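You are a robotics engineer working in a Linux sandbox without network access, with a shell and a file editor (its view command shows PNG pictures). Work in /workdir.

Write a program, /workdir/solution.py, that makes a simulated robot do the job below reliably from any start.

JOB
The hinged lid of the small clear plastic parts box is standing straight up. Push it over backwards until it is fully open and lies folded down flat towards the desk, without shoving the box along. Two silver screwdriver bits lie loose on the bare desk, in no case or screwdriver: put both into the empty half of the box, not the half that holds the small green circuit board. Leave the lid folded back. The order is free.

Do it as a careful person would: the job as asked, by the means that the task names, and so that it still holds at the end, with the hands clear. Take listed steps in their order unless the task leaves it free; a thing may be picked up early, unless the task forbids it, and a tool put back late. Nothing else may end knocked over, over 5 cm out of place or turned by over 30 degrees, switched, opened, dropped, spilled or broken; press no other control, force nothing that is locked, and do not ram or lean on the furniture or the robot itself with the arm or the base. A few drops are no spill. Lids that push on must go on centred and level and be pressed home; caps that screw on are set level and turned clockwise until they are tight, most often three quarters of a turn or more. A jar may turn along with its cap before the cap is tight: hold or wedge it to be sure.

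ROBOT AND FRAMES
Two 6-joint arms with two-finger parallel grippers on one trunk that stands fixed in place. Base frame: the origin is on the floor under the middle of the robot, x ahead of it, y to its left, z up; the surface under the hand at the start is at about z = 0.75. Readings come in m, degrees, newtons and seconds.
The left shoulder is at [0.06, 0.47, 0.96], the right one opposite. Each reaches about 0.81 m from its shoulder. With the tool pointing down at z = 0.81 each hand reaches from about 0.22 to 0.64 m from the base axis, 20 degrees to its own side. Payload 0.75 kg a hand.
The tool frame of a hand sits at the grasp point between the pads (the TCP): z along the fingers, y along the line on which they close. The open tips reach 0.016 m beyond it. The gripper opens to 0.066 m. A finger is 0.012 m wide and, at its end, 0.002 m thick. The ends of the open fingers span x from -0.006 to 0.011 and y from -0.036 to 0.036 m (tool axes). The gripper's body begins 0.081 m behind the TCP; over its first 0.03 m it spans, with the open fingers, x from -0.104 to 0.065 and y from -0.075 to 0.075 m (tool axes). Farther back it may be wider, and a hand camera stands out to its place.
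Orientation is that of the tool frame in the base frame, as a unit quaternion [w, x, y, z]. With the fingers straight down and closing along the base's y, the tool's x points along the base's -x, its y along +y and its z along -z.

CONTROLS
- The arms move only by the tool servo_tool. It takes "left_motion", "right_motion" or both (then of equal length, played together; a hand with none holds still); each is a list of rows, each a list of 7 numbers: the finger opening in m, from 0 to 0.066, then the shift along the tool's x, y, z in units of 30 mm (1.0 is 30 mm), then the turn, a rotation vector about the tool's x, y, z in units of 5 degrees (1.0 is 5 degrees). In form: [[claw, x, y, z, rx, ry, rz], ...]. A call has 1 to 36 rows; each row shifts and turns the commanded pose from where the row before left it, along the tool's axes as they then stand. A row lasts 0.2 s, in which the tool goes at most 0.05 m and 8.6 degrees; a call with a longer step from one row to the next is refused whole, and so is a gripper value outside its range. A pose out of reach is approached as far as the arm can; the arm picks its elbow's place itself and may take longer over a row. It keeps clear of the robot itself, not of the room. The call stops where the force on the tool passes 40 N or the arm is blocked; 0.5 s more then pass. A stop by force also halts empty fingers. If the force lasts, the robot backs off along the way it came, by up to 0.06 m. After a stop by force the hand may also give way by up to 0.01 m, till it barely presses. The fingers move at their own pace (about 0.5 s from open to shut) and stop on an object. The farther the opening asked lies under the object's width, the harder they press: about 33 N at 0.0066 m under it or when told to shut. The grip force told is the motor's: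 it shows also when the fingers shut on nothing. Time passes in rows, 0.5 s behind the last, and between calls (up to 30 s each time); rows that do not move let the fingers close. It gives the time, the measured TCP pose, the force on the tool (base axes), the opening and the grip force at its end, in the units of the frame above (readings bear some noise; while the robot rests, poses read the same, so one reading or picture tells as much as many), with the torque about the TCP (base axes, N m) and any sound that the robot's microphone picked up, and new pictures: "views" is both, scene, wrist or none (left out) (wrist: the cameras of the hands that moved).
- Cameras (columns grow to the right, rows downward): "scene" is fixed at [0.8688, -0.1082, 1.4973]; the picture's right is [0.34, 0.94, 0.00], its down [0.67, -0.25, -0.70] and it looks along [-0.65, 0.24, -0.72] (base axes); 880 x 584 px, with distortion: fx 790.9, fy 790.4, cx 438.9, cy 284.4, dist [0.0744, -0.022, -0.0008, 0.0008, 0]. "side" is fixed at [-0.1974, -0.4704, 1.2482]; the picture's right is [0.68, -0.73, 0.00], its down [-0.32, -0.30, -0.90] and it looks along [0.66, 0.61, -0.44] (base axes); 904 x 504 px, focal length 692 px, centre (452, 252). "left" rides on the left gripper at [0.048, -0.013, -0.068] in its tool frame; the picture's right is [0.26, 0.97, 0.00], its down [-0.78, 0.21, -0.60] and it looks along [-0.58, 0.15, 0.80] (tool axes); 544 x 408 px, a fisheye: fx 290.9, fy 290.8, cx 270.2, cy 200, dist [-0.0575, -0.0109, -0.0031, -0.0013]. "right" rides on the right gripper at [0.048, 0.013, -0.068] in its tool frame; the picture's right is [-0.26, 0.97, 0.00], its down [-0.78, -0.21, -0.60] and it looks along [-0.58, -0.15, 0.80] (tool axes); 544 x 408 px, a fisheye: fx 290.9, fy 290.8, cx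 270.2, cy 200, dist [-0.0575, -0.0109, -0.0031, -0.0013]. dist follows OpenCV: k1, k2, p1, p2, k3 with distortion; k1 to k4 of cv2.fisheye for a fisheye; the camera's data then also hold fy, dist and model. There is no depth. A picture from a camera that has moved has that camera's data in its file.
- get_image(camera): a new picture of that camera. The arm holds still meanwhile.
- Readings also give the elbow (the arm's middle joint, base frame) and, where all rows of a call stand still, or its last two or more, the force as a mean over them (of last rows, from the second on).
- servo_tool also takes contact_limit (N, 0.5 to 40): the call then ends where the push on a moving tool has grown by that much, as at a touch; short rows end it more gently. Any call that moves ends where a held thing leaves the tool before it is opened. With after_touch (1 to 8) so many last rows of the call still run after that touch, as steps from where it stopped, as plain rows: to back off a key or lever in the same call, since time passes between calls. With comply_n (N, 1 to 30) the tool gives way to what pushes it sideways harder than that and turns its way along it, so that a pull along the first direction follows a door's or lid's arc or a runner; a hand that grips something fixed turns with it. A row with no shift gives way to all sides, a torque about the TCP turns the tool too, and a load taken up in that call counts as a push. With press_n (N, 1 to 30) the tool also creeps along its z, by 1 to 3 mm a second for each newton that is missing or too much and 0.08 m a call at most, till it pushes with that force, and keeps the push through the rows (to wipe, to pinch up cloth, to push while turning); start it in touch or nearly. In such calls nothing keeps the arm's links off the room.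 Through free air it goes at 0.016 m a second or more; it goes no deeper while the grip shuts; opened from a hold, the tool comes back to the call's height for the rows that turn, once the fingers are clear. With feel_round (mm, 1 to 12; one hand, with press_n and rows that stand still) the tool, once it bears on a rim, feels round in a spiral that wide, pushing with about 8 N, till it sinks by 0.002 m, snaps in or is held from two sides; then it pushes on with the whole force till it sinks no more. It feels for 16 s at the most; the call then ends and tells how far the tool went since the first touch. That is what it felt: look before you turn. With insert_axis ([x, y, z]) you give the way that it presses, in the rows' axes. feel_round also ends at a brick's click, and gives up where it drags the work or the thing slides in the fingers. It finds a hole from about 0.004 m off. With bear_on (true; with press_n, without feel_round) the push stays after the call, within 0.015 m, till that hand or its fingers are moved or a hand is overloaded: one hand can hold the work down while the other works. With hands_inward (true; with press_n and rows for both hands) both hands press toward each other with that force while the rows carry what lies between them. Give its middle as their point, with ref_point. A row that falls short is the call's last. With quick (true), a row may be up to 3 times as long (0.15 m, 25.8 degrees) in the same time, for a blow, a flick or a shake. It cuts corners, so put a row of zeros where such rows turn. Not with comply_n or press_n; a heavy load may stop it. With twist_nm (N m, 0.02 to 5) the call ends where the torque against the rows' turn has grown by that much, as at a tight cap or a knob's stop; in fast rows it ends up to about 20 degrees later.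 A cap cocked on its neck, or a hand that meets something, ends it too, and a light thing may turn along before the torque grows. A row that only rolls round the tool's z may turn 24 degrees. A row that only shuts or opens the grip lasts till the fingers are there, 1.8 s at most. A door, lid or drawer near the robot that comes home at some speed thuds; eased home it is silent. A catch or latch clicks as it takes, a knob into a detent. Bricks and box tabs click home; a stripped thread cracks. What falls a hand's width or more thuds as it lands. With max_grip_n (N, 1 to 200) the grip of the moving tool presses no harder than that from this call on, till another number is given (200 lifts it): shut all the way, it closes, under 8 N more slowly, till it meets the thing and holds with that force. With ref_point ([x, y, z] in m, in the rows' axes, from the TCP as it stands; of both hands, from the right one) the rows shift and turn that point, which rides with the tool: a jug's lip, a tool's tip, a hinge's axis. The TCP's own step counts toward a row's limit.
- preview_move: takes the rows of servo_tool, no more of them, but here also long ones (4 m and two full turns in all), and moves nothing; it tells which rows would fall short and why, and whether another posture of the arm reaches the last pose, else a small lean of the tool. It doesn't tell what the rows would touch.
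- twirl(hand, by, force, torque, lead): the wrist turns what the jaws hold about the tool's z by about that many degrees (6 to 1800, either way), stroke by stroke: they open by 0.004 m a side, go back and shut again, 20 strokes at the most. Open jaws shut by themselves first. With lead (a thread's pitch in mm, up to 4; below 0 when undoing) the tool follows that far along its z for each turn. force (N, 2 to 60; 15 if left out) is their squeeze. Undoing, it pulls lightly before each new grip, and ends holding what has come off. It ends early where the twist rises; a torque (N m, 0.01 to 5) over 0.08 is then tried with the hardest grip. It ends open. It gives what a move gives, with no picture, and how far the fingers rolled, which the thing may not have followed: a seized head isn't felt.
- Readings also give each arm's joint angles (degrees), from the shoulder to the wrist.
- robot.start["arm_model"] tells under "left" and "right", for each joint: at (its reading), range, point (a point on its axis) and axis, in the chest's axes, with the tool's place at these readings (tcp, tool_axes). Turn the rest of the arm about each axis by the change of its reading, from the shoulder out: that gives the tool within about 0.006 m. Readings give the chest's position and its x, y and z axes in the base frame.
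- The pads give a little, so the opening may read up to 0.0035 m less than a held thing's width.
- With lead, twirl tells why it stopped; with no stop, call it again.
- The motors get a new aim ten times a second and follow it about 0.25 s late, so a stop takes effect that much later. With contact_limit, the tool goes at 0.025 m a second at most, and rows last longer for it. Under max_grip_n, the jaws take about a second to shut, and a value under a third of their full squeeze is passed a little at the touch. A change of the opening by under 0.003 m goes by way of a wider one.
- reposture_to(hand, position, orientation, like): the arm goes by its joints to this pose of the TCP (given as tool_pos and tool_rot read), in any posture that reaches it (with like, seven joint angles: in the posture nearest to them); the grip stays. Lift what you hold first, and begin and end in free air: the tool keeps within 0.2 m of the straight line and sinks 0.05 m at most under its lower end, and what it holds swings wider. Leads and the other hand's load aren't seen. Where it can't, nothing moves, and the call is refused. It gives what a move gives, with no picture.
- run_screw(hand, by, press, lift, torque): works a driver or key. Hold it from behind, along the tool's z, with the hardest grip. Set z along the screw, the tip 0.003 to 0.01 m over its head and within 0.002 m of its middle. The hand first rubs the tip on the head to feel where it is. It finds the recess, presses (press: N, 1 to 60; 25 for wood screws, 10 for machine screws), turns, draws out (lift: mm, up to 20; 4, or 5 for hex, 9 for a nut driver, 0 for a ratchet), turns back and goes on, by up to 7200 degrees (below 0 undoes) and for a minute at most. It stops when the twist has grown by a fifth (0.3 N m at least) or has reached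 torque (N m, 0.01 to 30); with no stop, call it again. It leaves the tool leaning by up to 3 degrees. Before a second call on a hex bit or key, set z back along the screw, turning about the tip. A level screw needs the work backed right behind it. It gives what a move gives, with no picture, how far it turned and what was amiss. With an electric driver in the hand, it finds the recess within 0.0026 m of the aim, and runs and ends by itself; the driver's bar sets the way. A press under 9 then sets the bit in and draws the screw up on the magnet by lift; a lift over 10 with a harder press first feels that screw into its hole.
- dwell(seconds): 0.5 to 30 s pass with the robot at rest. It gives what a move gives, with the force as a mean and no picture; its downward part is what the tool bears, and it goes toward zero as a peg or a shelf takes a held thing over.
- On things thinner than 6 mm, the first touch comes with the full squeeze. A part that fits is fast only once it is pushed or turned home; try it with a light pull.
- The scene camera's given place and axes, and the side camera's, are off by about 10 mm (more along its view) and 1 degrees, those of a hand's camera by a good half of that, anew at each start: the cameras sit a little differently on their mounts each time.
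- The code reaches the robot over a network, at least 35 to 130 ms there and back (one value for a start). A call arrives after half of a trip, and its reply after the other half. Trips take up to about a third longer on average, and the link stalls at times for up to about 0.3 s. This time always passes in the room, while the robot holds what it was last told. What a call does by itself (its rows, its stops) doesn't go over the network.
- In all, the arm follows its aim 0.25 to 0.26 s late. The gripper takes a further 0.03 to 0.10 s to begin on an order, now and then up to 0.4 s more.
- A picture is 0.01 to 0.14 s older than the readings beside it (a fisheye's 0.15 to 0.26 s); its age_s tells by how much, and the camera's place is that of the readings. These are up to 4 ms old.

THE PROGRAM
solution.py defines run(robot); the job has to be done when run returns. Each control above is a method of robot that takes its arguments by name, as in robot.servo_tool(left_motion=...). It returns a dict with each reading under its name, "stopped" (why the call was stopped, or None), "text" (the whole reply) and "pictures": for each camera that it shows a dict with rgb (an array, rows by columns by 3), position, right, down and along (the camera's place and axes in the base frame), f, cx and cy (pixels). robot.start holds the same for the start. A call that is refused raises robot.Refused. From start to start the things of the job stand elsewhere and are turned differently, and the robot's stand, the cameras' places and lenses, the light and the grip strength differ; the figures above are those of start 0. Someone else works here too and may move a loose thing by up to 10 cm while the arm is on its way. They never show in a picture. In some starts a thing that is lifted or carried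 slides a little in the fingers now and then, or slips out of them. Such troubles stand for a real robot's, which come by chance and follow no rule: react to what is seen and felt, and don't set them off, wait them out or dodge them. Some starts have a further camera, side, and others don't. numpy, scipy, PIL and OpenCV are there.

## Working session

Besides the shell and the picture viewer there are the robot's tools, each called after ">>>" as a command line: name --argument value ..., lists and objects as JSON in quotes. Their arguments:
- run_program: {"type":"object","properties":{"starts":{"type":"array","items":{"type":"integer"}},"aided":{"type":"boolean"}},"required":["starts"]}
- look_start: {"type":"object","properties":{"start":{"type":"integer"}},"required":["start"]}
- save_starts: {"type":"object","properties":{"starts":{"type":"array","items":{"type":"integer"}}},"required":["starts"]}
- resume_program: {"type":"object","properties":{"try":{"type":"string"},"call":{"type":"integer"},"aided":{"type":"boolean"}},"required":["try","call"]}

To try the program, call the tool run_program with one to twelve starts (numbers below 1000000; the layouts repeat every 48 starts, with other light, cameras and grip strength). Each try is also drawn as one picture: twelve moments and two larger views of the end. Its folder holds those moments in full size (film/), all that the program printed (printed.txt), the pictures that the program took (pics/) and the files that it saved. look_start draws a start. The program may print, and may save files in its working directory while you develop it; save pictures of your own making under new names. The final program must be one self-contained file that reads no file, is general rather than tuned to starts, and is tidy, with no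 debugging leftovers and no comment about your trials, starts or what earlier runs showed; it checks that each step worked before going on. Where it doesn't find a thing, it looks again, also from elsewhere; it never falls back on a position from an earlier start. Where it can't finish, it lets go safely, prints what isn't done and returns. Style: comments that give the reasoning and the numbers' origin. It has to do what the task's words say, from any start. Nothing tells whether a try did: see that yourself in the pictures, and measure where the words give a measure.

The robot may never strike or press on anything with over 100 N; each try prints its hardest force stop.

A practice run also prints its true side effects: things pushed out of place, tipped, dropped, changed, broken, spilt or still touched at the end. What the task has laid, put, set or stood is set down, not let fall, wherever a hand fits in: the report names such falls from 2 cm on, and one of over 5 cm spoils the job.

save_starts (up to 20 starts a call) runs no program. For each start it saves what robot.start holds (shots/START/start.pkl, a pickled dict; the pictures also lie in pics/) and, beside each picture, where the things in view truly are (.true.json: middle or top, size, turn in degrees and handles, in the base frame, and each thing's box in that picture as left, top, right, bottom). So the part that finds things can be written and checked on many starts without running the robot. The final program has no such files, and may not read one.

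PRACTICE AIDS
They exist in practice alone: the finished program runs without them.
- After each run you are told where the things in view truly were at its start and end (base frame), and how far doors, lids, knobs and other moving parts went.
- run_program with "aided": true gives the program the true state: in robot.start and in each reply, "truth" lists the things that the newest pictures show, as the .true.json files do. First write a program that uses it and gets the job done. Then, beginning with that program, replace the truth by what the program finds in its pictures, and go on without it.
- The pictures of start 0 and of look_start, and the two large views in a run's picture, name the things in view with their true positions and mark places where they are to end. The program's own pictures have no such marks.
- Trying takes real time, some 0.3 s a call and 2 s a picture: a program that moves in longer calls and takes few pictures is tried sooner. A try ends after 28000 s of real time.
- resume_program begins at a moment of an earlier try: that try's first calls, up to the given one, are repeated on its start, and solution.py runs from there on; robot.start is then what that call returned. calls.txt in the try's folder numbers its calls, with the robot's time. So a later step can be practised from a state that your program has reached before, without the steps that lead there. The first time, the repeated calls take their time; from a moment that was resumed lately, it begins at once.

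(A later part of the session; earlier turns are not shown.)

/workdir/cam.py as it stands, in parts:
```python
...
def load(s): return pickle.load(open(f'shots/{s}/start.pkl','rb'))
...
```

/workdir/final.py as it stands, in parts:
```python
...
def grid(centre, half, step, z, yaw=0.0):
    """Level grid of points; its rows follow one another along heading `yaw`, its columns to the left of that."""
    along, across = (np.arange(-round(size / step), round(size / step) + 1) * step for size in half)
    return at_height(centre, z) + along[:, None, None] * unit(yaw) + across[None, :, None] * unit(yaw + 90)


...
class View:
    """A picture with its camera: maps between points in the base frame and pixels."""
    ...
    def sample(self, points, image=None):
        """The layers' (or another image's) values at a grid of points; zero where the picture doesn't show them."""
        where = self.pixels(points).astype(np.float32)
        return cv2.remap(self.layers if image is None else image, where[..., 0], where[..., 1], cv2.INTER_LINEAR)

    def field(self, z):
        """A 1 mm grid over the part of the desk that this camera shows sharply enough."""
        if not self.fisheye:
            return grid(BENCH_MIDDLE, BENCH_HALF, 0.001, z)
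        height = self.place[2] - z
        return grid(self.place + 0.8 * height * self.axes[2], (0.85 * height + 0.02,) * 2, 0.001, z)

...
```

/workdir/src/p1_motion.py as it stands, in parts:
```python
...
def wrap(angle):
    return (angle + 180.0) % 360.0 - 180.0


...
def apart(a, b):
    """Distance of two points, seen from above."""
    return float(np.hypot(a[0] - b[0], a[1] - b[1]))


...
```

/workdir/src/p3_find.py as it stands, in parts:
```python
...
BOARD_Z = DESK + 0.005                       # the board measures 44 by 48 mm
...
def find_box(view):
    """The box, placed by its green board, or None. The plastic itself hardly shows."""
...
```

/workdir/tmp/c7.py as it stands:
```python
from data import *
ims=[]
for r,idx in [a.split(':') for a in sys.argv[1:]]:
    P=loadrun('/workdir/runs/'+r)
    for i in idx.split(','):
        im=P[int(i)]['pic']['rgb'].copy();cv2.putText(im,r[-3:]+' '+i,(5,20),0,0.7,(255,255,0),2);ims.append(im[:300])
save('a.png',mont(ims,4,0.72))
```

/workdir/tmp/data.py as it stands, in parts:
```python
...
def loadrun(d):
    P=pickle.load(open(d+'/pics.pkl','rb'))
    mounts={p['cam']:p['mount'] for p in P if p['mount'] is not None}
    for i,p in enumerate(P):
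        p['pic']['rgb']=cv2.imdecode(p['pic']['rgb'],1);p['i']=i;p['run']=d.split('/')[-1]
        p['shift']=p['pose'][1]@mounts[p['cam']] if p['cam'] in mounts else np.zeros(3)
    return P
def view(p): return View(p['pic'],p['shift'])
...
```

View /workdir/tmp/a.png

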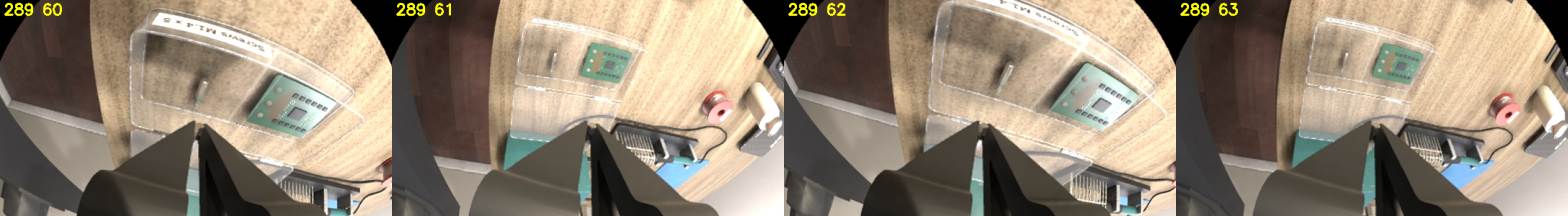

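```bash
cd /workdir; cat src/p4_plan.py; cat src/p2_view.py
```

```text
from p3_find import *
from scipy.ndimage import binary_opening, distance_transform_edt, gaussian_filter1d, map_coordinates
from scipy.sparse import coo_matrix
from scipy.sparse.csgraph import dijkstra
# ---8<---

TALL = DESK + 0.1                            # things other than bare wood are taken to be this high
CARRY = DESK + 0.042                         # over the box's walls, yet a bit that slips has not far to fall
FARTHEST = 0.69                              # from the shoulder, with the fingers leaning by 33 degrees

Pose = namedtuple("Pose", "tip yaw lean cost")
Shot = namedtuple("Shot", "arm view tip axes")


def hand_points(opening):
    """Points on the underside of the hand, from the middle of the fingertips (tool frame, from its outline)."""
    points = []
    for back in (0.0, 0.01, 0.02, 0.032, 0.045, 0.056, 0.068, 0.082):        # the fingers widen over 68 mm
        share = min(back / 0.068, 1.0)
        for x in np.linspace(-0.005 - 0.026 * share, 0.005 + 0.02 * share, 3):
            points += [[x, side * (opening / 2 + 0.002 + 0.025 * share), -back] for side in (-1, 1)]
    for xs, ys, back in ((np.linspace(-0.035, 0.03, 5), np.linspace(-0.075, 0.075, 9), 0.097),      # rail
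                         (np.linspace(0.04, 0.065, 3), np.linspace(-0.025, 0.025, 3), 0.084),       # hand camera
                         (np.linspace(-0.107, -0.05, 4), np.linspace(-0.025, 0.025, 3), 0.111)):    # housing opposite
        points += [[x, y, -back] for x in xs for y in ys]
    return np.array(points)


class Desk:
    """Where the desk is bare, as the distance of each spot from the nearest thing other than the box.

    `gaps` counts only things wide enough to be tall, as far as no picture shows wood in their place.
    `room` counts every lead and pin too, as the nearest picture shows them, and the desk's front edge.
    """

    STEP = 0.005

    def __init__(self, shots, box):
        self.shots, self.points = shots, grid(BENCH_MIDDLE, BENCH_HALF, self.STEP, DESK)
        boxed = box.outside(self.points) < 0.012
        bare, spotless, lit = boxed.copy(), np.ones_like(boxed), np.zeros_like(boxed)
        nearest = np.full(boxed.shape, np.inf)
        for arm, view, tip, axes in shots:
            view = arm.trued(view, tip)
            distance, layers = np.linalg.norm(self.points - view.place, axis=-1), view.sample(self.points)
            wood, near = layers[..., 2] > 0.5, distance < 0.38                       # beyond, a pixel is over 1.3 mm
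            bare |= binary_opening(wood & near, np.ones((3, 3)))
            best = near & (distance < nearest) & view.shows(self.points, tip, axes)
            spotless[best], lit[best], nearest[best] = wood[best], layers[best, 3] > 60, distance[best]
        # The floor is of wood too, but darker. The desk begins where 12 cm of it show side by side.
        widths = binary_opening(spotless & lit, np.ones((5, 5))).sum(axis=1) * self.STEP
        self.edge = self.points[np.argmax(widths >= 0.12), 0, 0]
        inland = self.points[..., 0] - self.edge
        things = binary_opening(~bare & (inland > 0.01), np.ones((3, 3)))
        self.gaps = (distance_transform_edt(~things) - distance_transform_edt(things)) * self.STEP
        self.room = np.minimum(distance_transform_edt(boxed | spotless & ~things) * self.STEP, inland - 0.005)

    def gap(self, points):
        cells = (points[..., :2] - self.points[0, 0, :2]) / self.STEP
        return map_coordinates(self.gaps, np.moveaxis(cells, -1, 0), order=1, mode="nearest")

    def risk(self, points):
        """Cost of having the hand's points low over or beside things of unknown height."""
        beside, above = 0.03 - self.gap(points), TALL + 0.018 - points[..., 2]
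        depths = np.clip(np.minimum(beside, above), 0.0, 0.04) / 0.01
        return depths.max() ** 2 + 0.25 * np.sum(depths ** 2)

    def way(self, arm, start, end, box, lid):
        """A way to carry a bit, and whether it may be taken low.

        It keeps over bare wood and off the lid and the board's half, so that a bit that slips can be picked up again.
        """
        points = self.points[::2, ::2]
        from_lid = box.from_lid(points + (CARRY + 0.02 - DESK) * UP, lid) + 0.05 * (lid >= FOLDED)
        gaps = np.minimum(self.gaps[::2, ::2], from_lid)
        shunned = np.minimum(box.outside(points, u_range=(-BOX_HALF, 0.0)),
                             box.outside(points, v_range=(0.0, LID_LENGTH * (lid >= FOLDED))))
        beyond = np.linalg.norm((points - arm.shoulder)[..., :2], axis=-1) > FARTHEST
        cost = (1 + (np.clip(0.06 - np.minimum(gaps, points[..., 0] - self.edge), 0, 0.06) / 0.012) ** 2
                + (np.clip(0.03 - shunned, 0, 0.03) / 0.008) ** 2 + 500 * beyond).ravel()
        flat = points.reshape(-1, 3)
        index = np.arange(len(flat)).reshape(points.shape[:2])
        pairs = np.hstack([[a.ravel(), b.ravel()] for a, b in (
            (index[1:], index[:-1]), (index[:, 1:], index[:, :-1]),
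            (index[1:, 1:], index[:-1, :-1]), (index[1:, :-1], index[:-1, 1:]))])
        weights = cost[pairs].sum(axis=0) * np.linalg.norm(flat[pairs[0]] - flat[pairs[1]], axis=1)
        first, last = (np.linalg.norm((flat - point)[:, :2], axis=1).argmin() for point in (start, end))
        _, towards = dijkstra(coo_matrix((weights, pairs), shape=(len(flat),) * 2), directed=False, indices=last,
                              return_predecessors=True)
        cells = [first]
        while cells[-1] != last:
            cells.append(towards[cells[-1]])
        way = gaussian_filter1d(flat[cells], 1.5, axis=0, mode="nearest")[2:-2:2]
        return list(way) + [end], gaps.ravel()[cells].min() > 0.008


def best_pose(arm, options, opening, desk, clearance, caution=1.0):
    """The cheapest of the options that the arm reaches and that keeps clear of the box, or None.

    clearance(points) is the distance from the box's parts. The hand is truly up to 6 degrees from where it is
    read, so what is needed grows with the distance from the fingertips: 3 mm there, 12 mm at the rail.
    """
    outline, rated = hand_points(opening), []
    needed = 0.003 + 0.075 * np.linalg.norm(outline, axis=1)
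    for option in options:
        axes = attitude(option.yaw, option.lean)
        if arm.stretch(option.tip, axes) > REACH or abs(wrap(option.yaw - arm.bearing(option.tip))) > 160:
            continue
        points = option.tip + outline @ axes.T
        spare = (clearance(points) / needed).min()
        if spare > 1.0:
            cost = option.cost + caution * desk.risk(points) + 4 * max(2.5 - spare, 0.0) ** 2
            rated.append(option._replace(cost=cost))
    for option in sorted(rated, key=lambda option: option.cost):
        if arm.joints_allow(option.tip, option.lean):
            return option
    return None


def leans(yaw, pitches, rolls):
    """(lean, pitch, roll) for the fingers tilted along the hand's heading and across it."""
    return [((pitch * unit(yaw) + roll * unit(yaw + 90))[:2], pitch, roll) for pitch in pitches for roll in rolls]


def plan_grasp(arm, bit, desk, box, lid, failed=()):
    """A tilt along the bit is harmless; a tilt across it lifts one finger.

    The pads turn a bit that lies up to 30 degrees askew; at 45 they may as well push it out from between them.
    Leaning out of the arm's plane, the hand is up to 1 mm a degree from where it is read.
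    `failed` holds the headings with which this bit has been missed, maybe because the hand stood on something.
    """
    options, sideways = [], unit(arm.bearing(bit.place) + 90)[:2]
    for skew in range(-45, 46, 15):
        for yaw in (bit.axis + skew, bit.axis + skew + 180):
            cost = (skew / 30) ** 2 + (skew / 26) ** 4 + 5 * sum(abs(wrap(yaw - other)) < 10 for other in failed)
            options += [Pose(at_height(bit.place, DESK), yaw, lean,
                             cost + (pitch / 12) ** 2 + (roll / 4) ** 2 + (lean @ sideways / 10) ** 2)
                        for lean, pitch, roll in leans(yaw, range(-35, 36, 5), range(-12, 13, 4))]
    return best_pose(arm, options, 0.024, desk, lambda points: box.clearance(points, lid), 1.0 + len(failed))


def plan_place(arm, desk, box, taken):
    """In the empty half, beside what lies there. Facing across the hinge keeps the board in the hand's view."""
    options = []
    for u in (0.02, 0.025, 0.038, 0.043):    # off the middle, so that the fingers fit in beside the first bit
        crowding = sum((max(0.014 - abs(other - u), 0.0) / 0.004) ** 2 for other in taken)
        for v in (-0.044, -0.038, -0.032):
            tip = box.point(u, v, FLOOR_Z + 0.004)
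            for yaw in (box.yaw + 90, box.yaw - 90):
                options += [Pose(tip, yaw, lean, crowding + (pitch / 14) ** 2 + (roll / 14) ** 2)
                            for lean, pitch, roll in leans(yaw, range(-32, 33, 4), range(-32, 33, 4))
                            if np.hypot(pitch, roll) < 35]
    return best_pose(arm, options, 0.011, desk, lambda points: box.clearance(points, LID_FLAT))


def plan_stopover(giver, taker, desk, box, lid):
    """A roomy spot out of the lid's way where one arm can lay the bit down and the other, or the same, take it up.

    The map is up to 2 cm off, and the bit has to show with bare wood all round it; hence 6 cm of room are asked for.
    """
    points = desk.points.reshape(-1, 3)
    room = np.minimum(desk.room.ravel() - 0.005, box.outside(points, v_range=(-BOX_DEPTH, LID_LENGTH)))
    for bump in giver.bumps + taker.bumps:
        room = np.minimum(room, np.linalg.norm((points - bump)[:, :2], axis=1) - 0.02)
    giving, taking = (np.linalg.norm((points - arm.shoulder)[:, :2], axis=1) for arm in (giver, taker))
    detour = np.linalg.norm(points - box.hinge, axis=1)
    cost = ((np.clip(0.06 - room, 0, None) / 0.008) ** 2 + (np.clip(giving - 0.62, 0, None) / 0.04) ** 2
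            + (np.clip(taking - 0.58, 0, None) / 0.04) ** 2 + (detour / 0.12) ** 2)
    cost[(room < 0.015) | (giving > FARTHEST + 0.02) | (taking > FARTHEST - 0.02) | (detour > 0.27)] = np.inf
    rated = []
    for _ in range(8):
        spot, spot_cost = points[cost.argmin()], cost.min()
        if spot_cost == np.inf:
            break
        cost[np.linalg.norm(points - spot, axis=1) < 0.025] = np.inf
        # Laid pointing at the taker's shoulder, the bit suits a hand that leans outward to reach it.
        options = [Pose(spot + 0.003 * UP, yaw, lean, (pitch / 14) ** 2 + (roll / 14) ** 2)
                   for yaw in (taker.bearing(spot), taker.bearing(spot) + 180)
                   for lean, pitch, roll in leans(yaw, range(-40, 41, 4), range(-40, 41, 4))
                   if np.hypot(pitch, roll) < 43]
        laying = best_pose(giver, options, 0.011, desk, lambda points: box.clearance(points, lid), 0.25)
        taking = laying and plan_grasp(taker, Bit(spot, laying.yaw, 1.0), desk, box, LID_FLAT)
        if taking:                           # laying a bit down is far less delicate than taking it up
            rated.append(laying._replace(cost=spot_cost + 0.3 * laying.cost + taking.cost))
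    return min(rated, key=lambda pose: pose.cost, default=None)
from p1_motion import *
import copy
# ---8<---

BENCH_MIDDLE, BENCH_HALF = np.array([0.47, 0.0, DESK]), (0.32, 0.6)      # all of the desk that a hand can get to

# Outline of a fingertip as the hand camera sees it: outer edge, near corner, far corner, inner edge (tool frame).
FINGER_OUTLINE = np.array([[0.0155, 0.009, -0.009], [0.008, 0.0, 0.016], [-0.002, 0.0, 0.016],
                           [-0.0115, 0.0025, -0.009]])


def grid(centre, half, step, z, yaw=0.0):
    """Level grid of points; its rows follow one another along heading `yaw`, its columns to the left of that."""
    along, across = (np.arange(-round(size / step), round(size / step) + 1) * step for size in half)
    return at_height(centre, z) + along[:, None, None] * unit(yaw) + across[None, :, None] * unit(yaw + 90)


def colours(rgb):
    """Four layers: how much greyer than the desk a pixel is, how much greener, whether it is bare wood, how bright.

    Ratios of the channels don't change with light and shade, and taking them against the desk's own removes
    the camera's colour cast. In log(red / blue), steel is 0.15 to 0.3 greyer than the wood.
    """
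    red, green, blue = np.log(rgb + 6.0).transpose(2, 0, 1)
    warm, yellow = red - blue, green - blue
    clipped = rgb > 250
    brown = (warm > 0.15) & (yellow > 0.35 * warm) & (yellow < 0.95 * warm) & (green > np.log(70)) & ~clipped[..., 0]
    if brown.sum() > 500:                    # lamplight makes grey things brown too, but the wood is the warmest
        brown &= np.abs(warm - np.percentile(warm[brown], 85)) < 0.12
    desk_warm, desk_yellow = (np.median(warm[brown]), np.median(yellow[brown])) if brown.sum() > 500 else (0.4, 0.24)
    less_warm, less_yellow = desk_warm - warm, desk_yellow - yellow
    # Under the lamp red clips first: then green against blue tells (0.6 as strongly); after green, only white does.
    grey = np.where(clipped[..., 0], np.minimum(less_warm, less_yellow / 0.6), less_warm)
    glare = cv2.medianBlur(rgb[..., 1].astype(np.uint8), 31) > 236
    grey[glare & clipped[..., 1] & ~clipped[..., 2]] = 0.0
    greenness = np.where(clipped[..., 0], 0.0, less_warm - less_yellow)
    grey, greenness = (cv2.GaussianBlur(layer, (0, 0), 0.7) for layer in (grey, greenness))
    wood = (np.abs(grey) < 0.12) & (np.abs(greenness) < 0.1) & (green > np.log(45))
    return np.dstack([grey, greenness, wood, rgb.mean(axis=2)]).astype(np.float32)


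class View:
    """A picture with its camera: maps between points in the base frame and pixels."""

    def __init__(self, picture, shift=(0.0, 0.0, 0.0)):
        self.rgb = np.asarray(picture["rgb"], np.float32)
        self.place = np.array(picture["position"]) + shift
        self.axes = Rotation.from_matrix([picture["right"], picture["down"], picture["along"]]).as_matrix()
        self.focal = np.array([picture["f"], picture.get("fy", picture["f"])])
        self.centre = np.array([picture["cx"], picture["cy"]])
        self.fisheye = picture.get("model") == "fisheye"
        self.dist = np.r_[picture.get("dist", []), np.zeros(5)]
        self.layers = colours(self.rgb)

    def pixels(self, points):
        """Where points show. Those far off the lens's axis, where its formula folds over, go off the picture."""
        x, y, z = np.moveaxis((np.asarray(points) - self.place) @ self.axes.T, -1, 0)
        radius = np.hypot(x, y) + 1e-9
        angle, d = np.arctan2(radius, z), self.dist
        if self.fisheye:
            bent = angle * np.polyval([d[3], d[2], d[1], d[0], 1.0], angle ** 2)
            flat, seen = np.stack([x, y], -1) * (bent / radius)[..., None], angle < 1.0
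        else:
            x, y = x / z, y / z
            r2 = x * x + y * y
            gain = np.polyval([d[4], d[1], d[0], 1.0], r2)
            flat = np.stack([x * gain + 2 * d[2] * x * y + d[3] * (r2 + 2 * x * x),
                             y * gain + 2 * d[3] * x * y + d[2] * (r2 + 2 * y * y)], -1)
            seen = angle < 0.9
        return np.where(seen[..., None], flat * self.focal + self.centre, -100.0)

    def sample(self, points, image=None):
        """The layers' (or another image's) values at a grid of points; zero where the picture doesn't show them."""
        where = self.pixels(points).astype(np.float32)
        return cv2.remap(self.layers if image is None else image, where[..., 0], where[..., 1], cv2.INTER_LINEAR)

    def field(self, z):
        """A 1 mm grid over the part of the desk that this camera shows sharply enough."""
        if not self.fisheye:
            return grid(BENCH_MIDDLE, BENCH_HALF, 0.001, z)
        height = self.place[2] - z
        return grid(self.place + 0.8 * height * self.axes[2], (0.85 * height + 0.02,) * 2, 0.001, z)

    def shows(self, points, tip, axes):
        """Whether points are in the picture, and seen in front of the hand's open fingertips or between them."""
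        x, y, _ = np.moveaxis((self.at_level(points, tip[2]) - tip) @ axes, -1, 0)
        framed = self.sample(points, np.ones_like(self.rgb[..., 0])) > 0.99
        return framed & ((x > 0.014) | (np.abs(y) < OPEN / 2 - 0.008))

    def turned(self, pivot, turn):
        """The same picture, its camera turned about a point."""
        view = copy.copy(self)
        view.place, view.axes = pivot + turn.apply(self.place - pivot), turn.apply(self.axes)
        return view

    def at_level(self, points, z):
        """Where the lines of sight to points cross the height z."""
        return self.place + (points - self.place) * (z - self.place[2]) / (points[..., 2:] - self.place[2])


def finger_shift(pictures, tcp, axes):
    """How far the hand camera sits from its given place (tool frame), found from the open fingertips.

    The camera's mount is off by some 5 mm, more than a bit is wide. The fingers stay put in its pictures
    while the desk passes behind them, so in the brightest value of each pixel they alone are dark.
    """
    view = View(pictures[-1])
    bright = np.log(np.max([np.mean(picture["rgb"], axis=2) for picture in pictures], axis=0) + 20.0)
    apexes, found = [], []
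    for side in (-1.0, 1.0):
        outline = tcp + (FINGER_OUTLINE + [0.0, OPEN / 2, 0.0]) * [1.0, side, 1.0] @ axes.T
        corners = view.pixels(outline)
        wedge = np.zeros((101, 101), np.uint8)
        cv2.fillPoly(wedge, [np.round((corners - corners[1] + 50) * 16).astype(np.int32)], 1, shift=4)
        rim = cv2.morphologyEx(wedge, cv2.MORPH_GRADIENT, cv2.getStructuringElement(cv2.MORPH_ELLIPSE, (7, 7)))
        rim = rim * (np.hypot(*np.mgrid[-50:51, -50:51]) < 30)
        inside, outside = rim * wedge, rim * (1 - wedge)
        contrast = cv2.filter2D(bright, -1, outside / outside.sum() - inside / inside.sum())
        rows, columns = np.indices(contrast.shape)
        contrast[np.hypot(columns - corners[1, 0], rows - corners[1, 1]) > 55] = -1.0
        apexes.append(outline[1])
        found.append(np.unravel_index(contrast.argmax(), contrast.shape)[::-1])
    fit = least_squares(lambda shift: (view.pixels(apexes - axes @ shift) - found).ravel(), np.zeros(3), x_scale=1e-3)
    # The mount is off by 6 mm or so along each axis; four times that, or a poor fit, means the tips weren't seen.
    return fit.x if np.abs(fit.x).max() < 0.025 and np.abs(fit.fun).max() < 4.0 else None
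```

```bash
cd /workdir; cat src/p1_motion.py
```

```text
import cv2
import numpy as np
from scipy.optimize import least_squares
from scipy.spatial.transform import Rotation

DESK = 0.75                                  # height of the desk top, from the task
UP = np.array([0.0, 0.0, 1.0])
FINGERS_DOWN = np.diag([-1.0, 1.0, -1.0])    # tool axes with the fingers straight down
TIP = np.array([0.003, 0.0, 0.016])          # middle of the fingers' ends, tool frame
WRIST = np.array([0.0, 0.0, -0.2])           # wrist centre, tool frame (arm model)
REACH = 0.575                                # of 0.606; with a straighter elbow its friction reads as 40 N at the hand
OPEN = 0.066
PINCH = 0.0025                               # 7 N on a 4 mm bit (5 N a mm); a full squeeze shoots it out of the tips
TRAVEL = 0.885                               # tip height that clears the upright lid (0.85) and the clutter


class Trouble(Exception):
    """A step did not work out; the caller backs off, looks again and retries."""


def unit(angle):
    """Level unit vector at a heading in degrees."""
    return np.array([np.cos(np.radians(angle)), np.sin(np.radians(angle)), 0.0])


def heading(vector):
    return np.degrees(np.arctan2(vector[1], vector[0]))


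def wrap(angle):
    return (angle + 180.0) % 360.0 - 180.0


def at_height(point, z):
    return np.array([point[0], point[1], z])


def apart(a, b):
    """Distance of two points, seen from above."""
    return float(np.hypot(a[0] - b[0], a[1] - b[1]))


def attitude(yaw, lean=(0.0, 0.0)):
    """Tool axes: the hand camera faces heading `yaw`, the fingers lean by the level vector `lean` (degrees)."""
    tilt = Rotation.from_rotvec([lean[1], -lean[0], 0.0], degrees=True)
    return (tilt * Rotation.from_euler("z", yaw, degrees=True)).as_matrix() @ FINGERS_DOWN


def yaw_and_lean(axes):
    """The inverse of attitude()."""
    level = axes[:2, 2]
    size = np.linalg.norm(level)
    lean = level / max(size, 1e-9) * np.degrees(np.arctan2(size, -axes[2, 2]))
    upright = attitude(0.0, lean) @ FINGERS_DOWN
    return heading(-(upright.T @ axes)[:, 0]), lean


class Arm:
    """One arm: its readings, its kinematics, and moves that make up for the joints' friction."""

    JOINTS = [0, 1, 3, 4, 5, 6]              # the third of the seven readings is a fixed dummy

    def __init__(self, robot, side):
        self.robot, self.side = robot, side
        model = robot.start["arm_model"][side]
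        chest = np.array(robot.start["chest position"])
        self.zero = np.array(model["at"])[self.JOINTS]
        self.limits = np.array(model["range"])[self.JOINTS]
        self.pivots = np.array(model["point"])[self.JOINTS] + chest
        spins = np.array(model["axis"])[self.JOINTS]
        self.spins = spins / np.linalg.norm(spins, axis=1, keepdims=True)
        self.zero_tcp = np.array(model["tcp"]) + chest
        self.zero_axes = Rotation.from_matrix(np.array(model["tool_axes"]).T).as_matrix()
        self.shoulder = self.pivots[1]
        self.slack = np.zeros(6)             # command minus reading, per joint, in degrees
        self.opening = OPEN
        self.mount = None                    # the hand camera's offset from its given place, once measured
        self.tilt = np.zeros(3)              # the hand's true attitude against the read one, seen along the arm
        self.bumps = []                      # where the fingertips were when a move was stopped by force
        self.joints = self.zero
        self.read(robot.start)

    def read(self, reply):
        w, x, y, z = reply[self.side + "_tool_rot"]
        self.axes = Rotation.from_quat([x, y, z, w]).as_matrix()
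        self.tcp = np.array(reply[self.side + "_tool_pos"])
        self.tip = self.tcp + self.axes @ TIP
        self.joints = self.inverse(self.tip, self.axes, np.array(reply[self.side + "_joint angles"])[self.JOINTS])
        self.squeeze = reply[self.side + "_grasp_force"]
        self.force = np.array(reply[self.side + "_force"])

    def forward(self, joints):
        """TCP, tool axes and Jacobian at these joint angles."""
        turn, shift, lines = np.eye(3), np.zeros(3), []
        for pivot, spin, angle in zip(self.pivots, self.spins, np.radians(joints - self.zero)):
            lines.append((turn @ pivot + shift, turn @ spin))
            step = cv2.Rodrigues(spin * angle)[0]
            turn, shift = turn @ step, turn @ (pivot - step @ pivot) + shift
        tcp = turn @ self.zero_tcp + shift
        points, spins = np.array(lines).transpose(1, 0, 2)
        return tcp, turn @ self.zero_axes, np.hstack([np.cross(spins, tcp - points), spins]).T

    def inverse(self, tip, axes, joints):
        """Joint angles for a pose, by Newton steps from a posture close by."""
        for _ in range(12):
            tcp, now, jacobian = self.forward(joints)
            miss = np.r_[tip - axes @ TIP - tcp, cv2.Rodrigues(axes @ now.T)[0].ravel()]
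            if np.abs(miss).max() < 2e-5:
                break
            joints = joints + np.clip(np.degrees(np.linalg.lstsq(jacobian, miss, rcond=1e-3)[0]), -15, 15)
        return joints

    def bearing(self, point):
        return heading(point - self.shoulder)

    def stretch(self, tip, axes):
        return np.linalg.norm(tip + axes @ (WRIST - TIP) - self.shoulder)

    def lean_to_reach(self, tip, lean=(0.0, 0.0)):
        """Adds as much outward lean as it takes to bring the wrist within reach."""
        outward, lean = unit(self.bearing(tip))[:2], np.array(lean, float)
        while self.stretch(tip, attitude(0.0, lean)) > REACH and np.linalg.norm(lean) < 70:
            lean += 0.25 * outward
        return lean

    def joints_allow(self, tip, lean):
        """Whether the joints before the roll stay 4 degrees inside their ranges at this pose."""
        joints = self.inverse(tip, attitude(self.bearing(tip), lean), np.r_[self.joints[:5], 0.0])[:5]
        return bool(np.all((joints > self.limits[:5, 0] + 4) & (joints < self.limits[:5, 1] - 4)))

    def dead_band(self, joints):
        """How far each joint trails its command while it turns down / up (degrees, measured in free air).

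        The shoulder's friction grows with its load, so with the hand's distance: over 2 cm at the fingers.
        """
        distance = apart(self.forward(joints)[0], self.shoulder)
        return (np.array([-0.2, -3.4 * distance, -0.1, 0.0, -0.45, -0.2]),
                np.array([0.15, 0.35, 0.65, 0.0, 0.0, 0.25]))

    def line(self, tips, yaw, lean, step):
        """Poses along straight lines through the points; the roll goes the way round that its joint allows."""
        yaw0, lean0 = yaw_and_lean(self.axes)
        corners = np.vstack([self.tip, tips])
        lengths = np.r_[0.0, np.cumsum(np.linalg.norm(np.diff(corners, axis=0), axis=1) + 1e-9)]
        bearing0, bearing1 = self.bearing(corners[0]), self.bearing(corners[-1])
        roll0, roll1 = wrap(yaw0 - bearing0), wrap(yaw - bearing1)
        turn = max(abs(roll1 - roll0 + bearing1 - bearing0), np.linalg.norm(lean - lean0))
        count = int(max(1, np.ceil(lengths[-1] / step), np.ceil(turn / 6.0)))
        poses = []
        for share in np.arange(1, count + 1) / count:
            point = np.array([np.interp(share * lengths[-1], lengths, axis) for axis in corners.T])
            poses.append((point, attitude(self.bearing(point) + roll0 + share * (roll1 - roll0),
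                                          self.lean_to_reach(point, lean0 + share * (lean - lean0)))))
        return poses

    def follow(self, poses):
        """Takes the tip through the poses. A joint that turns round gets its dead band added at once."""
        joints, slack = self.joints, self.slack
        commands, sense, anchor = [joints + slack], np.zeros(6), joints
        for tip, axes in poses:
            target = self.inverse(tip, axes, joints)
            # A joint counts as under way once it is to go 0.15 degrees: about a millimetre at the fingers.
            moved = np.abs(target - anchor) > 0.15
            sense = np.where(moved, np.sign(target - anchor), sense)
            anchor = np.where(moved, target, anchor)
            low, high = self.dead_band(target)
            slack = np.where(sense > 0, high, np.where(sense < 0, low, slack))
            if len(commands) == 1:
                commands.append(joints + slack)
            joints = target
            commands.append(joints + slack)
        before = self.joints
        self.play(self.rows(commands))
        # A joint that did turn is at the edge of its band; one that stuck has taken up part of it.
        low, high = self.dead_band(self.joints)
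        turned = (np.abs(self.joints - before) > 0.3) & (sense != 0)
        self.slack = np.where(turned, slack, np.clip(commands[-1] - self.joints, low, high))

    def lower(self, z):
        """Goes on from a descent in steps of 2 mm: to the height z, or till the fingers bear on something.

        Friction alone makes the hand trail and shows as force, so a touch is when both grow (2 N a millimetre).
        """
        top, sliding, sunk = self.tip[2], max(self.force[2], 4.0), 0.0
        while self.tip[2] > z + 0.0005:
            depth = np.clip(self.tip[2] - z, 0.001, 0.002)
            command = self.joints + self.slack
            deeper = self.inverse(self.tip - depth * UP, self.axes, self.joints) + self.slack
            self.play(self.rows([command, deeper]))
            self.slack, sunk = deeper - self.joints, sunk + depth
            behind = sunk - (top - self.tip[2])
            if behind > 0.007 or behind > 0.0015 and self.force[2] > sliding + 3.0:
                break

    def relax(self):
        """Puts each command in the middle of its dead band: the hand stays where it is, and presses on nothing."""
        middle = np.mean(self.dead_band(self.joints), axis=0)
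        self.play(self.rows([self.joints + self.slack, self.joints + middle]))
        self.slack = middle

    def rows(self, commands):
        """servo_tool rows (units of 30 mm and 5 degrees) through these joint commands."""
        rows = []
        for start, end in zip(commands, commands[1:]):
            (tcp0, axes0, _), (tcp1, axes1, _) = self.forward(start), self.forward(end)
            turn = Rotation.from_matrix(axes0.T @ axes1).as_rotvec()
            parts = int(max(np.linalg.norm(tcp1 - tcp0) / 0.048, np.degrees(np.linalg.norm(turn)) / 8.4)) + 1
            for part in range(parts):
                axes = axes0 @ Rotation.from_rotvec(turn * part / parts).as_matrix()
                row = np.r_[self.opening, axes.T @ (tcp1 - tcp0) / 0.03 / parts, np.degrees(turn) / 5.0 / parts]
                rows.append(row.tolist())
        return rows

    def play(self, rows):
        rows = rows + [[self.opening, 0, 0, 0, 0, 0, 0]]     # the arm is 0.25 s late: let it settle
        for first in range(0, len(rows), 36):
            held = self.holds()
            reply = self.robot.servo_tool(**{self.side + "_motion": rows[first:first + 36]})
            self.read(reply)
            if reply["stopped"]:
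                self.slack = np.zeros(6)     # after a stop the command is put where the tool is
                if held == self.holds():     # else it stopped because the bit slipped out
                    self.bumps.append(self.tip)
                raise Trouble(f"the {self.side} arm stopped: {reply['stopped']}")

    def move(self, tip, yaw=None, lean=None, step=0.025, via=()):
        """Takes the tip along straight lines, `step` metres a row."""
        yaw_now, lean_now = yaw_and_lean(self.axes)
        self.follow(self.line([*via, tip], yaw_now if yaw is None else yaw,
                              lean_now if lean is None else np.array(lean, float), step))

    def rise(self, z=TRAVEL):
        if self.tip[2] < z - 0.012:
            self.move(at_height(self.tip, z), via=[self.tip + 0.01 * UP], step=0.012)

    def travel(self, tip, yaw, lean=(0.0, 0.0), opening=OPEN):
        """Up out of the clutter first; the fingers change their opening only on the way across."""
        self.rise()
        self.opening = PINCH if self.holds() else opening
        self.move(tip, yaw, lean)

    def hover(self, point, yaw):
        """Points the fingers at a spot from above; the hand camera then has it in clear view, short of them."""
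        outward, tip, lean = unit(self.bearing(point)), at_height(point, TRAVEL), 0.0
        while self.stretch(tip, attitude(0.0, lean * outward[:2])) > REACH and lean < 50:
            lean += 0.5
            tip = at_height(point - (TRAVEL - DESK) * np.tan(np.radians(lean)) * outward, TRAVEL)
        self.travel(tip, yaw, lean * outward[:2])

    def grip(self, opening):
        self.opening = opening
        self.play([[opening, 0, 0, 0, 0, 0, 0]])

    def lowest(self):
        """Height of the lowest corner of the tilted fingertips, which are 10 mm wide."""
        return self.tip[2] - 0.005 * abs(self.axes[2, 0]) - self.opening / 2 * abs(self.axes[2, 1])

    def holds(self):
        """The pinch leaves a gap, so empty fingers press with next to nothing."""
        return self.opening == PINCH and self.squeeze > 2.0

    def park(self):
        """High up on its own side, out of the other arm's way."""
        spot = np.array([0.33, np.sign(self.shoulder[1]) * 0.36, 0.98])
        if np.linalg.norm(self.tip - spot) > 0.03:
            self.travel(spot, 0.0)

    def picture(self):
        return self.robot.get_image(camera=self.side)["pictures"][self.side]

    def trued(self, view, tip):
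        """A view of the hand camera, taken with the fingers at `tip`, put right by the hand's measured tilt."""
        tilt = Rotation.from_euler("z", self.bearing(tip), degrees=True).apply(self.tilt)
        return view.turned(tip, Rotation.from_rotvec(tilt))
```

```bash
cd /workdir/tmp; cat > e1.py <<'EOF'
from data import *
import p4_plan as Q
from p3_find import *
P=loadrun('/workdir/runs/024_start289')
ims=[]
for i in range(60,78):
    p=P[i]; v=view(p)
    b=Q.find_box(v)
    print(i,p['stack'][-2:],None if b is None else (b.board.round(4),round(b.yaw)))
    if i in (60,62,64,76):
        points=v.field(BOARD_Z)
        L=v.sample(points)
        g=L[...,1]
        rgb=v.sample(points,v.rgb)
        ims.append(np.hstack([rgb,np.dstack([np.clip(g*500,0,255)]*3)]))
        for level in (0.12,0.18,0.26):
            mask=((g>level)&(L[...,3]>25)).astype(np.uint8)
            mask=cv2.morphologyEx(mask,cv2.MORPH_OPEN,np.ones((3,3)))
            for c in cv2.findContours(mask,cv2.RETR_EXTERNAL,cv2.CHAIN_APPROX_SIMPLE)[0]:
                (col,row),size,ang=cv2.minAreaRect(c)
                if max(size)>25: print('   ',level,np.round(size),round(ang),round(cv2.contourArea(cv2.convexHull(c))/np.prod(size),2))
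h=max(i.shape[0] for i in ims);w=max(i.shape[1] for i in ims)
im=np.vstack([np.hstack([np.pad(i,((0,h-i.shape[0]),(0,w-i.shape[1]),(0,0))) for i in ims[k:k+2]]) for k in (0,2)])
cv2.imwrite('a.png',cv2.resize(im[...,::-1],None,fx=1.6,fy=1.6))
EOF
python e1.py
```

```text
60 ['deliver', 'put_in_box'] None
    0.12 [50. 55.] 87 0.94
    0.18 [48. 55.] 85 0.88
    0.26 [31. 62.] 36 0.58
61 ['deliver', 'put_in_box'] (array([ 0.4174, -0.1194,  0.755 ]), -176)
62 ['deliver', 'put_in_box'] None
    0.12 [44. 54.] 90 0.92
    0.18 [18. 29.] 77 0.74
    0.18 [43. 53.] 90 0.93
    0.26 [37. 12.] 90 0.69
63 ['deliver', 'put_in_box'] (array([ 0.4164, -0.1178,  0.755 ]), -176)
64 ['deliver', 'put_in_box'] None
    0.12 [49. 52.] 87 0.93
    0.18 [28. 29.] 87 0.89
    0.18 [49. 51.] 87 0.93
    0.26 [30.  9.] 87 0.8
65 ['deliver', 'put_in_box'] (array([ 0.4174, -0.1191,  0.755 ]), -176)
66 ['deliver', 'put_in_box'] (array([ 0.4228, -0.116 ,  0.755 ]), 0)
67 ['deliver', 'put_in_box'] (array([ 0.4165, -0.1176,  0.755 ]), -176)
68 ['deliver', 'put_in_box'] None
69 ['deliver', 'put_in_box'] (array([ 0.4178, -0.1191,  0.755 ]), -176)
70 ['deliver', 'put_in_box'] None
71 ['deliver', 'put_in_box'] (array([ 0.4173, -0.1183,  0.755 ]), -175)
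72 ['deliver', 'put_in_box'] None
73 ['deliver', 'put_in_box'] (array([ 0.4175, -0.1187,  0.755 ]), -177)
74 ['deliver', 'put_in_box'] None
75 ['deliver', 'put_in_box'] (array([ 0.4155, -0.1166,  0.755 ]), -176)
76 ['deliver', 'put_in_box'] (array([ 0.4242, -0.1155,  0.755 ]), -177)
    0.12 [49. 53.] 87 0.94
    0.18 [49. 51.] 87 0.94
    0.26 [30.  8.] 90 0.8
77 ['put_in_box', 'look_inside'] (array([ 0.4306, -0.1219,  0.755 ]), -175)[ WARN:0@1.014] global loadsave.cpp:1063 imwrite_ Unsupported depth image for selected encoder is fallbacked to CV_8U.
```

View /workdir/tmp/a.png

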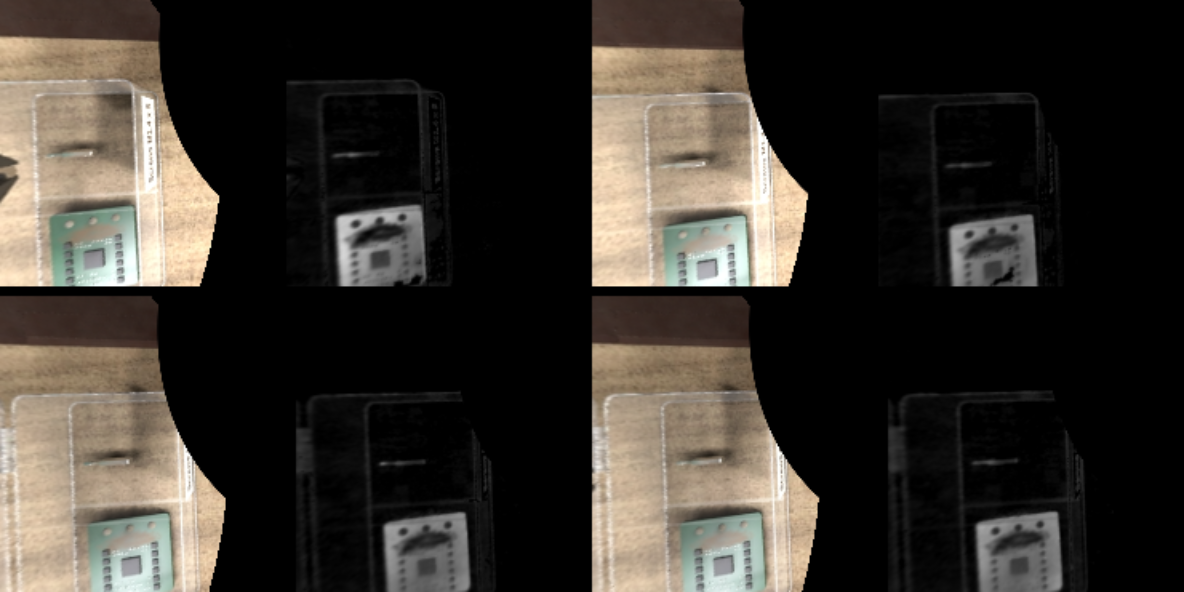

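```bash
cd /workdir/tmp; cat > e2.py <<'EOF'
from data import *
import p4_plan as Q
import p3_find as F, p2_view as V
import os,pickle
cache='e2.pkl'
if not os.path.exists(cache):
    out=[]
    for d in sorted(glob.glob('/workdir/runs/0[12][0-9]_start*')):
        n=int(d.split('/')[-1][:3])
        if n<17 or not os.path.exists(d+'/pics.pkl'): continue
        try: P=loadrun(d)
        except Exception as e: print(d,e); continue
        for p in P:
            if p['cam']!='scene' and ('put_in_box' in p['stack'] or 'look_inside' in p['stack']) and p['pose'][0][2]<0.87:
                out.append(p)
    for p in out: p['pic']['rgb']=cv2.imencode('.png',p['pic']['rgb'])[1]
    pickle.dump(out,open(cache,'wb'))
P=pickle.load(open(cache,'rb'))
print(len(P),P[0].keys())
for p in P: p['pic']['rgb']=cv2.imdecode(p['pic']['rgb'],1)
def run(tag):
    bad=[]
    for p in P:
        b=F.find_box(view(p))
        p[tag]=b
    return
run('a')
from collections import Counter
print(Counter((p['stack'][-1],p['a'] is None) for p in P))
print([(p['run'],p['i'],p['stack'][-1]) for p in P if p['a'] is None])
EOF
time python e2.py; sed -n 1,123p ../src/dev.py | head -130
```

```text
250 dict_keys(['pic', 'cam', 'stack', 'T', 't', 'pose', 'mount', 'lid', 'box', 'tilt', 'opening', 'i', 'run', 'shift'])
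Counter({('put_in_box', False): 120, ('look_inside', False): 119, ('put_in_box', True): 11})
[('018_start154', 69, 'put_in_box'), ('019_start189', 46, 'put_in_box'), ('019_start48', 39, 'put_in_box'), ('021_start311', 32, 'put_in_box'), ('024_start289', 60, 'put_in_box'), ('024_start289', 62, 'put_in_box'), ('024_start289', 64, 'put_in_box'), ('024_start289', 68, 'put_in_box'), ('024_start289', 70, 'put_in_box'), ('024_start289', 72, 'put_in_box'), ('024_start289', 74, 'put_in_box')]
"""dev harness: logs calls, pictures (jpeg-free pickles) and truth"""
import sys,pickle,traceback,functools,time
import numpy as np
import p5_job as J
from p5_job import *
LOG=open('dev.txt','w');PICS=[];stack=[];state={'truth':{},'t':0}
def log(*a): print('%6.1f'%state['t'],' '*len(stack),*a,file=LOG,flush=True)
def fmt(x):
    if isinstance(x,Arm): return x.side
    if isinstance(x,Bit): return 'Bit(%s ax%.0f q%.2f)'%(fmt(x.place[:2]),x.axis,x.quality)
    if isinstance(x,Pose): return 'Pose(%s yaw%.0f lean%s c%.1f)'%(fmt(x.tip),wrap(x.yaw),np.round(x.lean),x.cost)
    if isinstance(x,Box): return 'Box(%s %.0f)'%(fmt(x.hinge[:2]),x.yaw)
    if isinstance(x,np.ndarray): return '['+' '.join('%.4f'%v for v in x.ravel()[:4])+']'
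    if isinstance(x,(list,tuple)): return '['+', '.join(fmt(v) for v in x[:8])+']'
    if isinstance(x,(float,np.floating)): return '%.3f'%x
    if isinstance(x,(View,Desk,Job)) or callable(x): return ''
    return str(x)
def trace(owner,name,args=True):
    f=getattr(owner,name)
    @functools.wraps(f)
    def g(*a,**k):
        if args: log('>',name,' '.join(fmt(x) for x in a))
        stack.append(name)
        try: r=f(*a,**k)
        except Exception as e:
            stack.pop()
            if not hasattr(e,'told'): e.told=1;log('!',name,repr(e)[:200])
            raise
        stack.pop()
        if name=='survey': log('<survey',fmt(a[0].box),fmt(a[0].leads),[fmt(x.mount) for x in a[0].arms])
        elif name=='inspect': log('<inspect',fmt(a[0].box),'lid',a[0].lid,'tilt',np.degrees(a[1].tilt[:2]).round(1))
        elif name=='look_inside': log('<inside',fmt(a[0].inside))
        elif r is not None or not args: log('<',name,fmt(r))
        return r
    setattr(owner,name,g)
trace(Arm,'lower')
_way=Desk.way
def way(*a):
    r=_way(*a);log('way low',r[1],len(r[0]));return r
Desk.way=way
class Spy:
    def __init__(s,r): s.r=r;s.start=r.start;s.Refused=r.Refused;s.note(r.start);s.last={}
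    def note(s,rep):
        for t in rep.get('truth') or []:
            state['truth'][t['name']+('*' if 'top' in t and 'box' in t['name'] else '')]=t
    def servo_tool(s,**k):
        rep=s.r.servo_tool(**k);state['t']=rep['time_s'];side='left' if 'left_motion' in k else 'right'
        w,x,y,z=rep[side+'_tool_rot'];R=Rotation.from_quat([x,y,z,w]).as_matrix();tip=np.array(rep[side+'_tool_pos'])+R@TIP
        s.last[side]=(np.array(rep[side+'_tool_pos']),R)
        if stack and stack[-1]!='survey' or rep['stopped']: log('.',side[0],fmt(tip),'w%.4f g%.0f'%(rep[side+'_gripper_width'],rep[side+'_grasp_force']),rep[side+'_force'],rep['stopped'] or '',rep.get('sound') or '')
        return rep
    def get_image(s,camera):
        rep=s.r.get_image(camera=camera);s.note(rep)
        T={k:v for k,v in state['truth'].items() if '1.8' in k or 'box' in k or 'board' in k}
        arm={a.side:a for a in state['job'].arms}.get(camera)
        p=dict(rep['pictures'][camera]);p['rgb']=cv2.imencode('.png',p['rgb'])[1]
        PICS.append(dict(pic=p,cam=camera,stack=list(stack),T=T,t=state['t'],pose=s.last.get(camera),mount=arm and arm.mount,lid=state['job'].lid,box=state['job'].box and (state['job'].box.board,state['job'].box.yaw),tilt=arm and arm.tilt,opening=arm and arm.opening))
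        if rep.get('truth') and stack and stack[-1]!='survey':
            g=lambda n,k:T.get(n,{}).get(k)
            log('pic',len(PICS)-1,'lid',g('clear parts box lid','now'),g('clear parts box lid','pivot'),g('clear parts box','yaw'),'f',g('1.8 mm flat bit','centre'),'c',g('1.8 mm cross bit','centre'))
        elif stack and stack[-1]!='survey': log('pic',len(PICS)-1)
        return rep
    def __getattr__(s,n): return getattr(s.r,n)
for n,f in list(vars(Job).items()):
    if callable(f) and n not in ('__init__','use','box_arm','look','facing_lid','failed_yaws','arc','work','note','step','over_box','attempt','worth_trying','let_go') and not n.startswith('_'): trace(Job,n)
for n in ('plan_grasp','plan_place','plan_stopover','best_pose','trace_bit'):
    if hasattr(J,n): trace(J,n,False)
def run(robot):
    spy=Spy(robot);job=Job(spy);state['job']=job
    try: job.work()
    except Exception: print(traceback.format_exc()[-200:]);log(traceback.format_exc())
    pickle.dump(PICS,open('pics.pkl','wb'))

# ---- injected faults (practice only), chosen by the start number in the folder's name
import os,re,json
_m=re.search(r'start(\d+)',os.getcwd());log('cwd',os.getcwd())
def faults(robot):
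    try: table=json.load(open('/workdir/src/faults.json'))
    except Exception: return []
    key='%.4f'%robot.start['left_tool_pos'][0]+'%.4f'%robot.start['right_tool_pos'][1]
    log('key',key)
    return table.get(_m.group(1) if _m else '',table.get(key,[]))
_run=run
def run(robot):
    F=[dict(f) for f in faults(robot)];count={}
    def due(kind):
        count[kind]=count.get(kind,0)+1
        return next((f for f in F if f['kind']==kind and f['n']==count[kind]),None)
    real=Spy.servo_tool;armed={}
    def servo(s,**k):
        side='left' if 'left_motion' in k else 'right';rows=k[side+'_motion']
        f=armed.get('slip')
        if f and stack and stack[-1]==f['in'] and len(rows)>5:
            armed.pop('slip');n=max(1,int(f['share']*(len(rows)-1)))
            real(s,**{side+'_motion':rows[:n]+[[PINCH,0,0,0,0,0,0]]})
            real(s,**{side+'_motion':[[0.012,0,0,0,0,0,0]]*2})
            rep=dict(real(s,**{side+'_motion':[[PINCH,0,0,0,0,0,0]]*2}));rep['stopped']='INJECTED slip';log('INJECT slip')
            return rep
        return real(s,**k)
    Spy.servo_tool=servo
    def wrapm(name,fn):
        old=getattr(Job,name)
        setattr(Job,name,lambda self,*a:old(self,*fn(self,*a)))
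    def on_deliver(self,arm):
        f=due('slip')
        if f: armed['slip']=f
        f=due('box_deliver')
        if f: self.box=Box(self.box.board+[*f['by'],0],self.box.yaw+f.get('turn',0));log('INJECT box')
        return (arm,)
    def on_fetch(self,lead):
        f=due('lead')
        if f: lead=lead._replace(place=lead.place+[*f['by'],0]);log('INJECT lead')
        return (lead,)
    def on_pick(self,arm,bit):
        f=due('pick')
        if f: bit=bit._replace(place=bit.place+[*f['by'],0]);log('INJECT pick')
        return arm,bit
    def on_lid(self):
        f=due('box_lid')
        if f: self.box=Box(self.box.board+[*f['by'],0],self.box.yaw+f.get('turn',0));log('INJECT box')
        return ()
    wrapm('deliver',on_deliver);wrapm('fetch',on_fetch);wrapm('pick',on_pick);wrapm('open_lid',on_lid)
    _run(robot)
real	0m27.906s
user	0m24.415s
sys	0m1.708s
```

```bash
cd /workdir/tmp; cat > e3.py <<'EOF'
from data import *
import p3_find as F, p2_view as V
import inspect as I
P=pickle.load(open('e2.pkl','rb'))
for p in P: p['pic']['rgb']=cv2.imdecode(p['pic']['rgb'],1);p['v']=view(p)
src=I.getsource(F.find_box)
def variant(rep):
    s=src
    for a,b in rep: assert a in s; s=s.replace(a,b)
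    ns=dict(vars(F));exec(s,ns);return ns['find_box']
def field(self,z):
    height = self.place[2] - z
    return grid(self.place + 0.8 * height * self.axes[2], (max(0.85 * height + 0.02,0.13),) * 2, 0.001, z)
old=V.View.field
for name,f,rep in (('base',old,[]),('field',field,[]),('field+60',field,[('> 55','> 60')])):
    V.View.field=f;fb=variant(rep);bad=[];wrong=[]
    for p in P:
        b=fb(p['v'])
        if b is None: bad.append((p['run'][4:],p['i']))
        elif abs(wrap(b.yaw-p['box'][1]))>20 or apart(b.board,p['box'][0])>0.025: wrong.append((p['run'],p['i'],round(wrap(b.yaw-p['box'][1])),round(apart(b.board,p['box'][0]),3)))
    print(name,bad,'WRONG',wrong)
EOF
python e3.py;  python c7.py 018_start154:69 019_start189:46 019_start48:39 021_start311:32
```

```text
base [('start154', 69), ('start189', 46), ('start48', 39), ('start311', 32), ('start289', 60), ('start289', 62), ('start289', 64), ('start289', 68), ('start289', 70), ('start289', 72), ('start289', 74)] WRONG [('024_start289', 66, 176, 0.006)]
field [('start154', 69), ('start189', 46), ('start48', 39), ('start311', 32), ('start289', 60), ('start289', 62), ('start289', 68), ('start289', 72), ('start289', 74)] WRONG [('024_start289', 66, -177, 0.009)]
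field+60 [('start154', 69), ('start189', 46), ('start48', 39), ('start311', 32), ('start289', 60), ('start289', 62), ('start289', 68)] WRONG [('024_start289', 66, -177, 0.009)]
```

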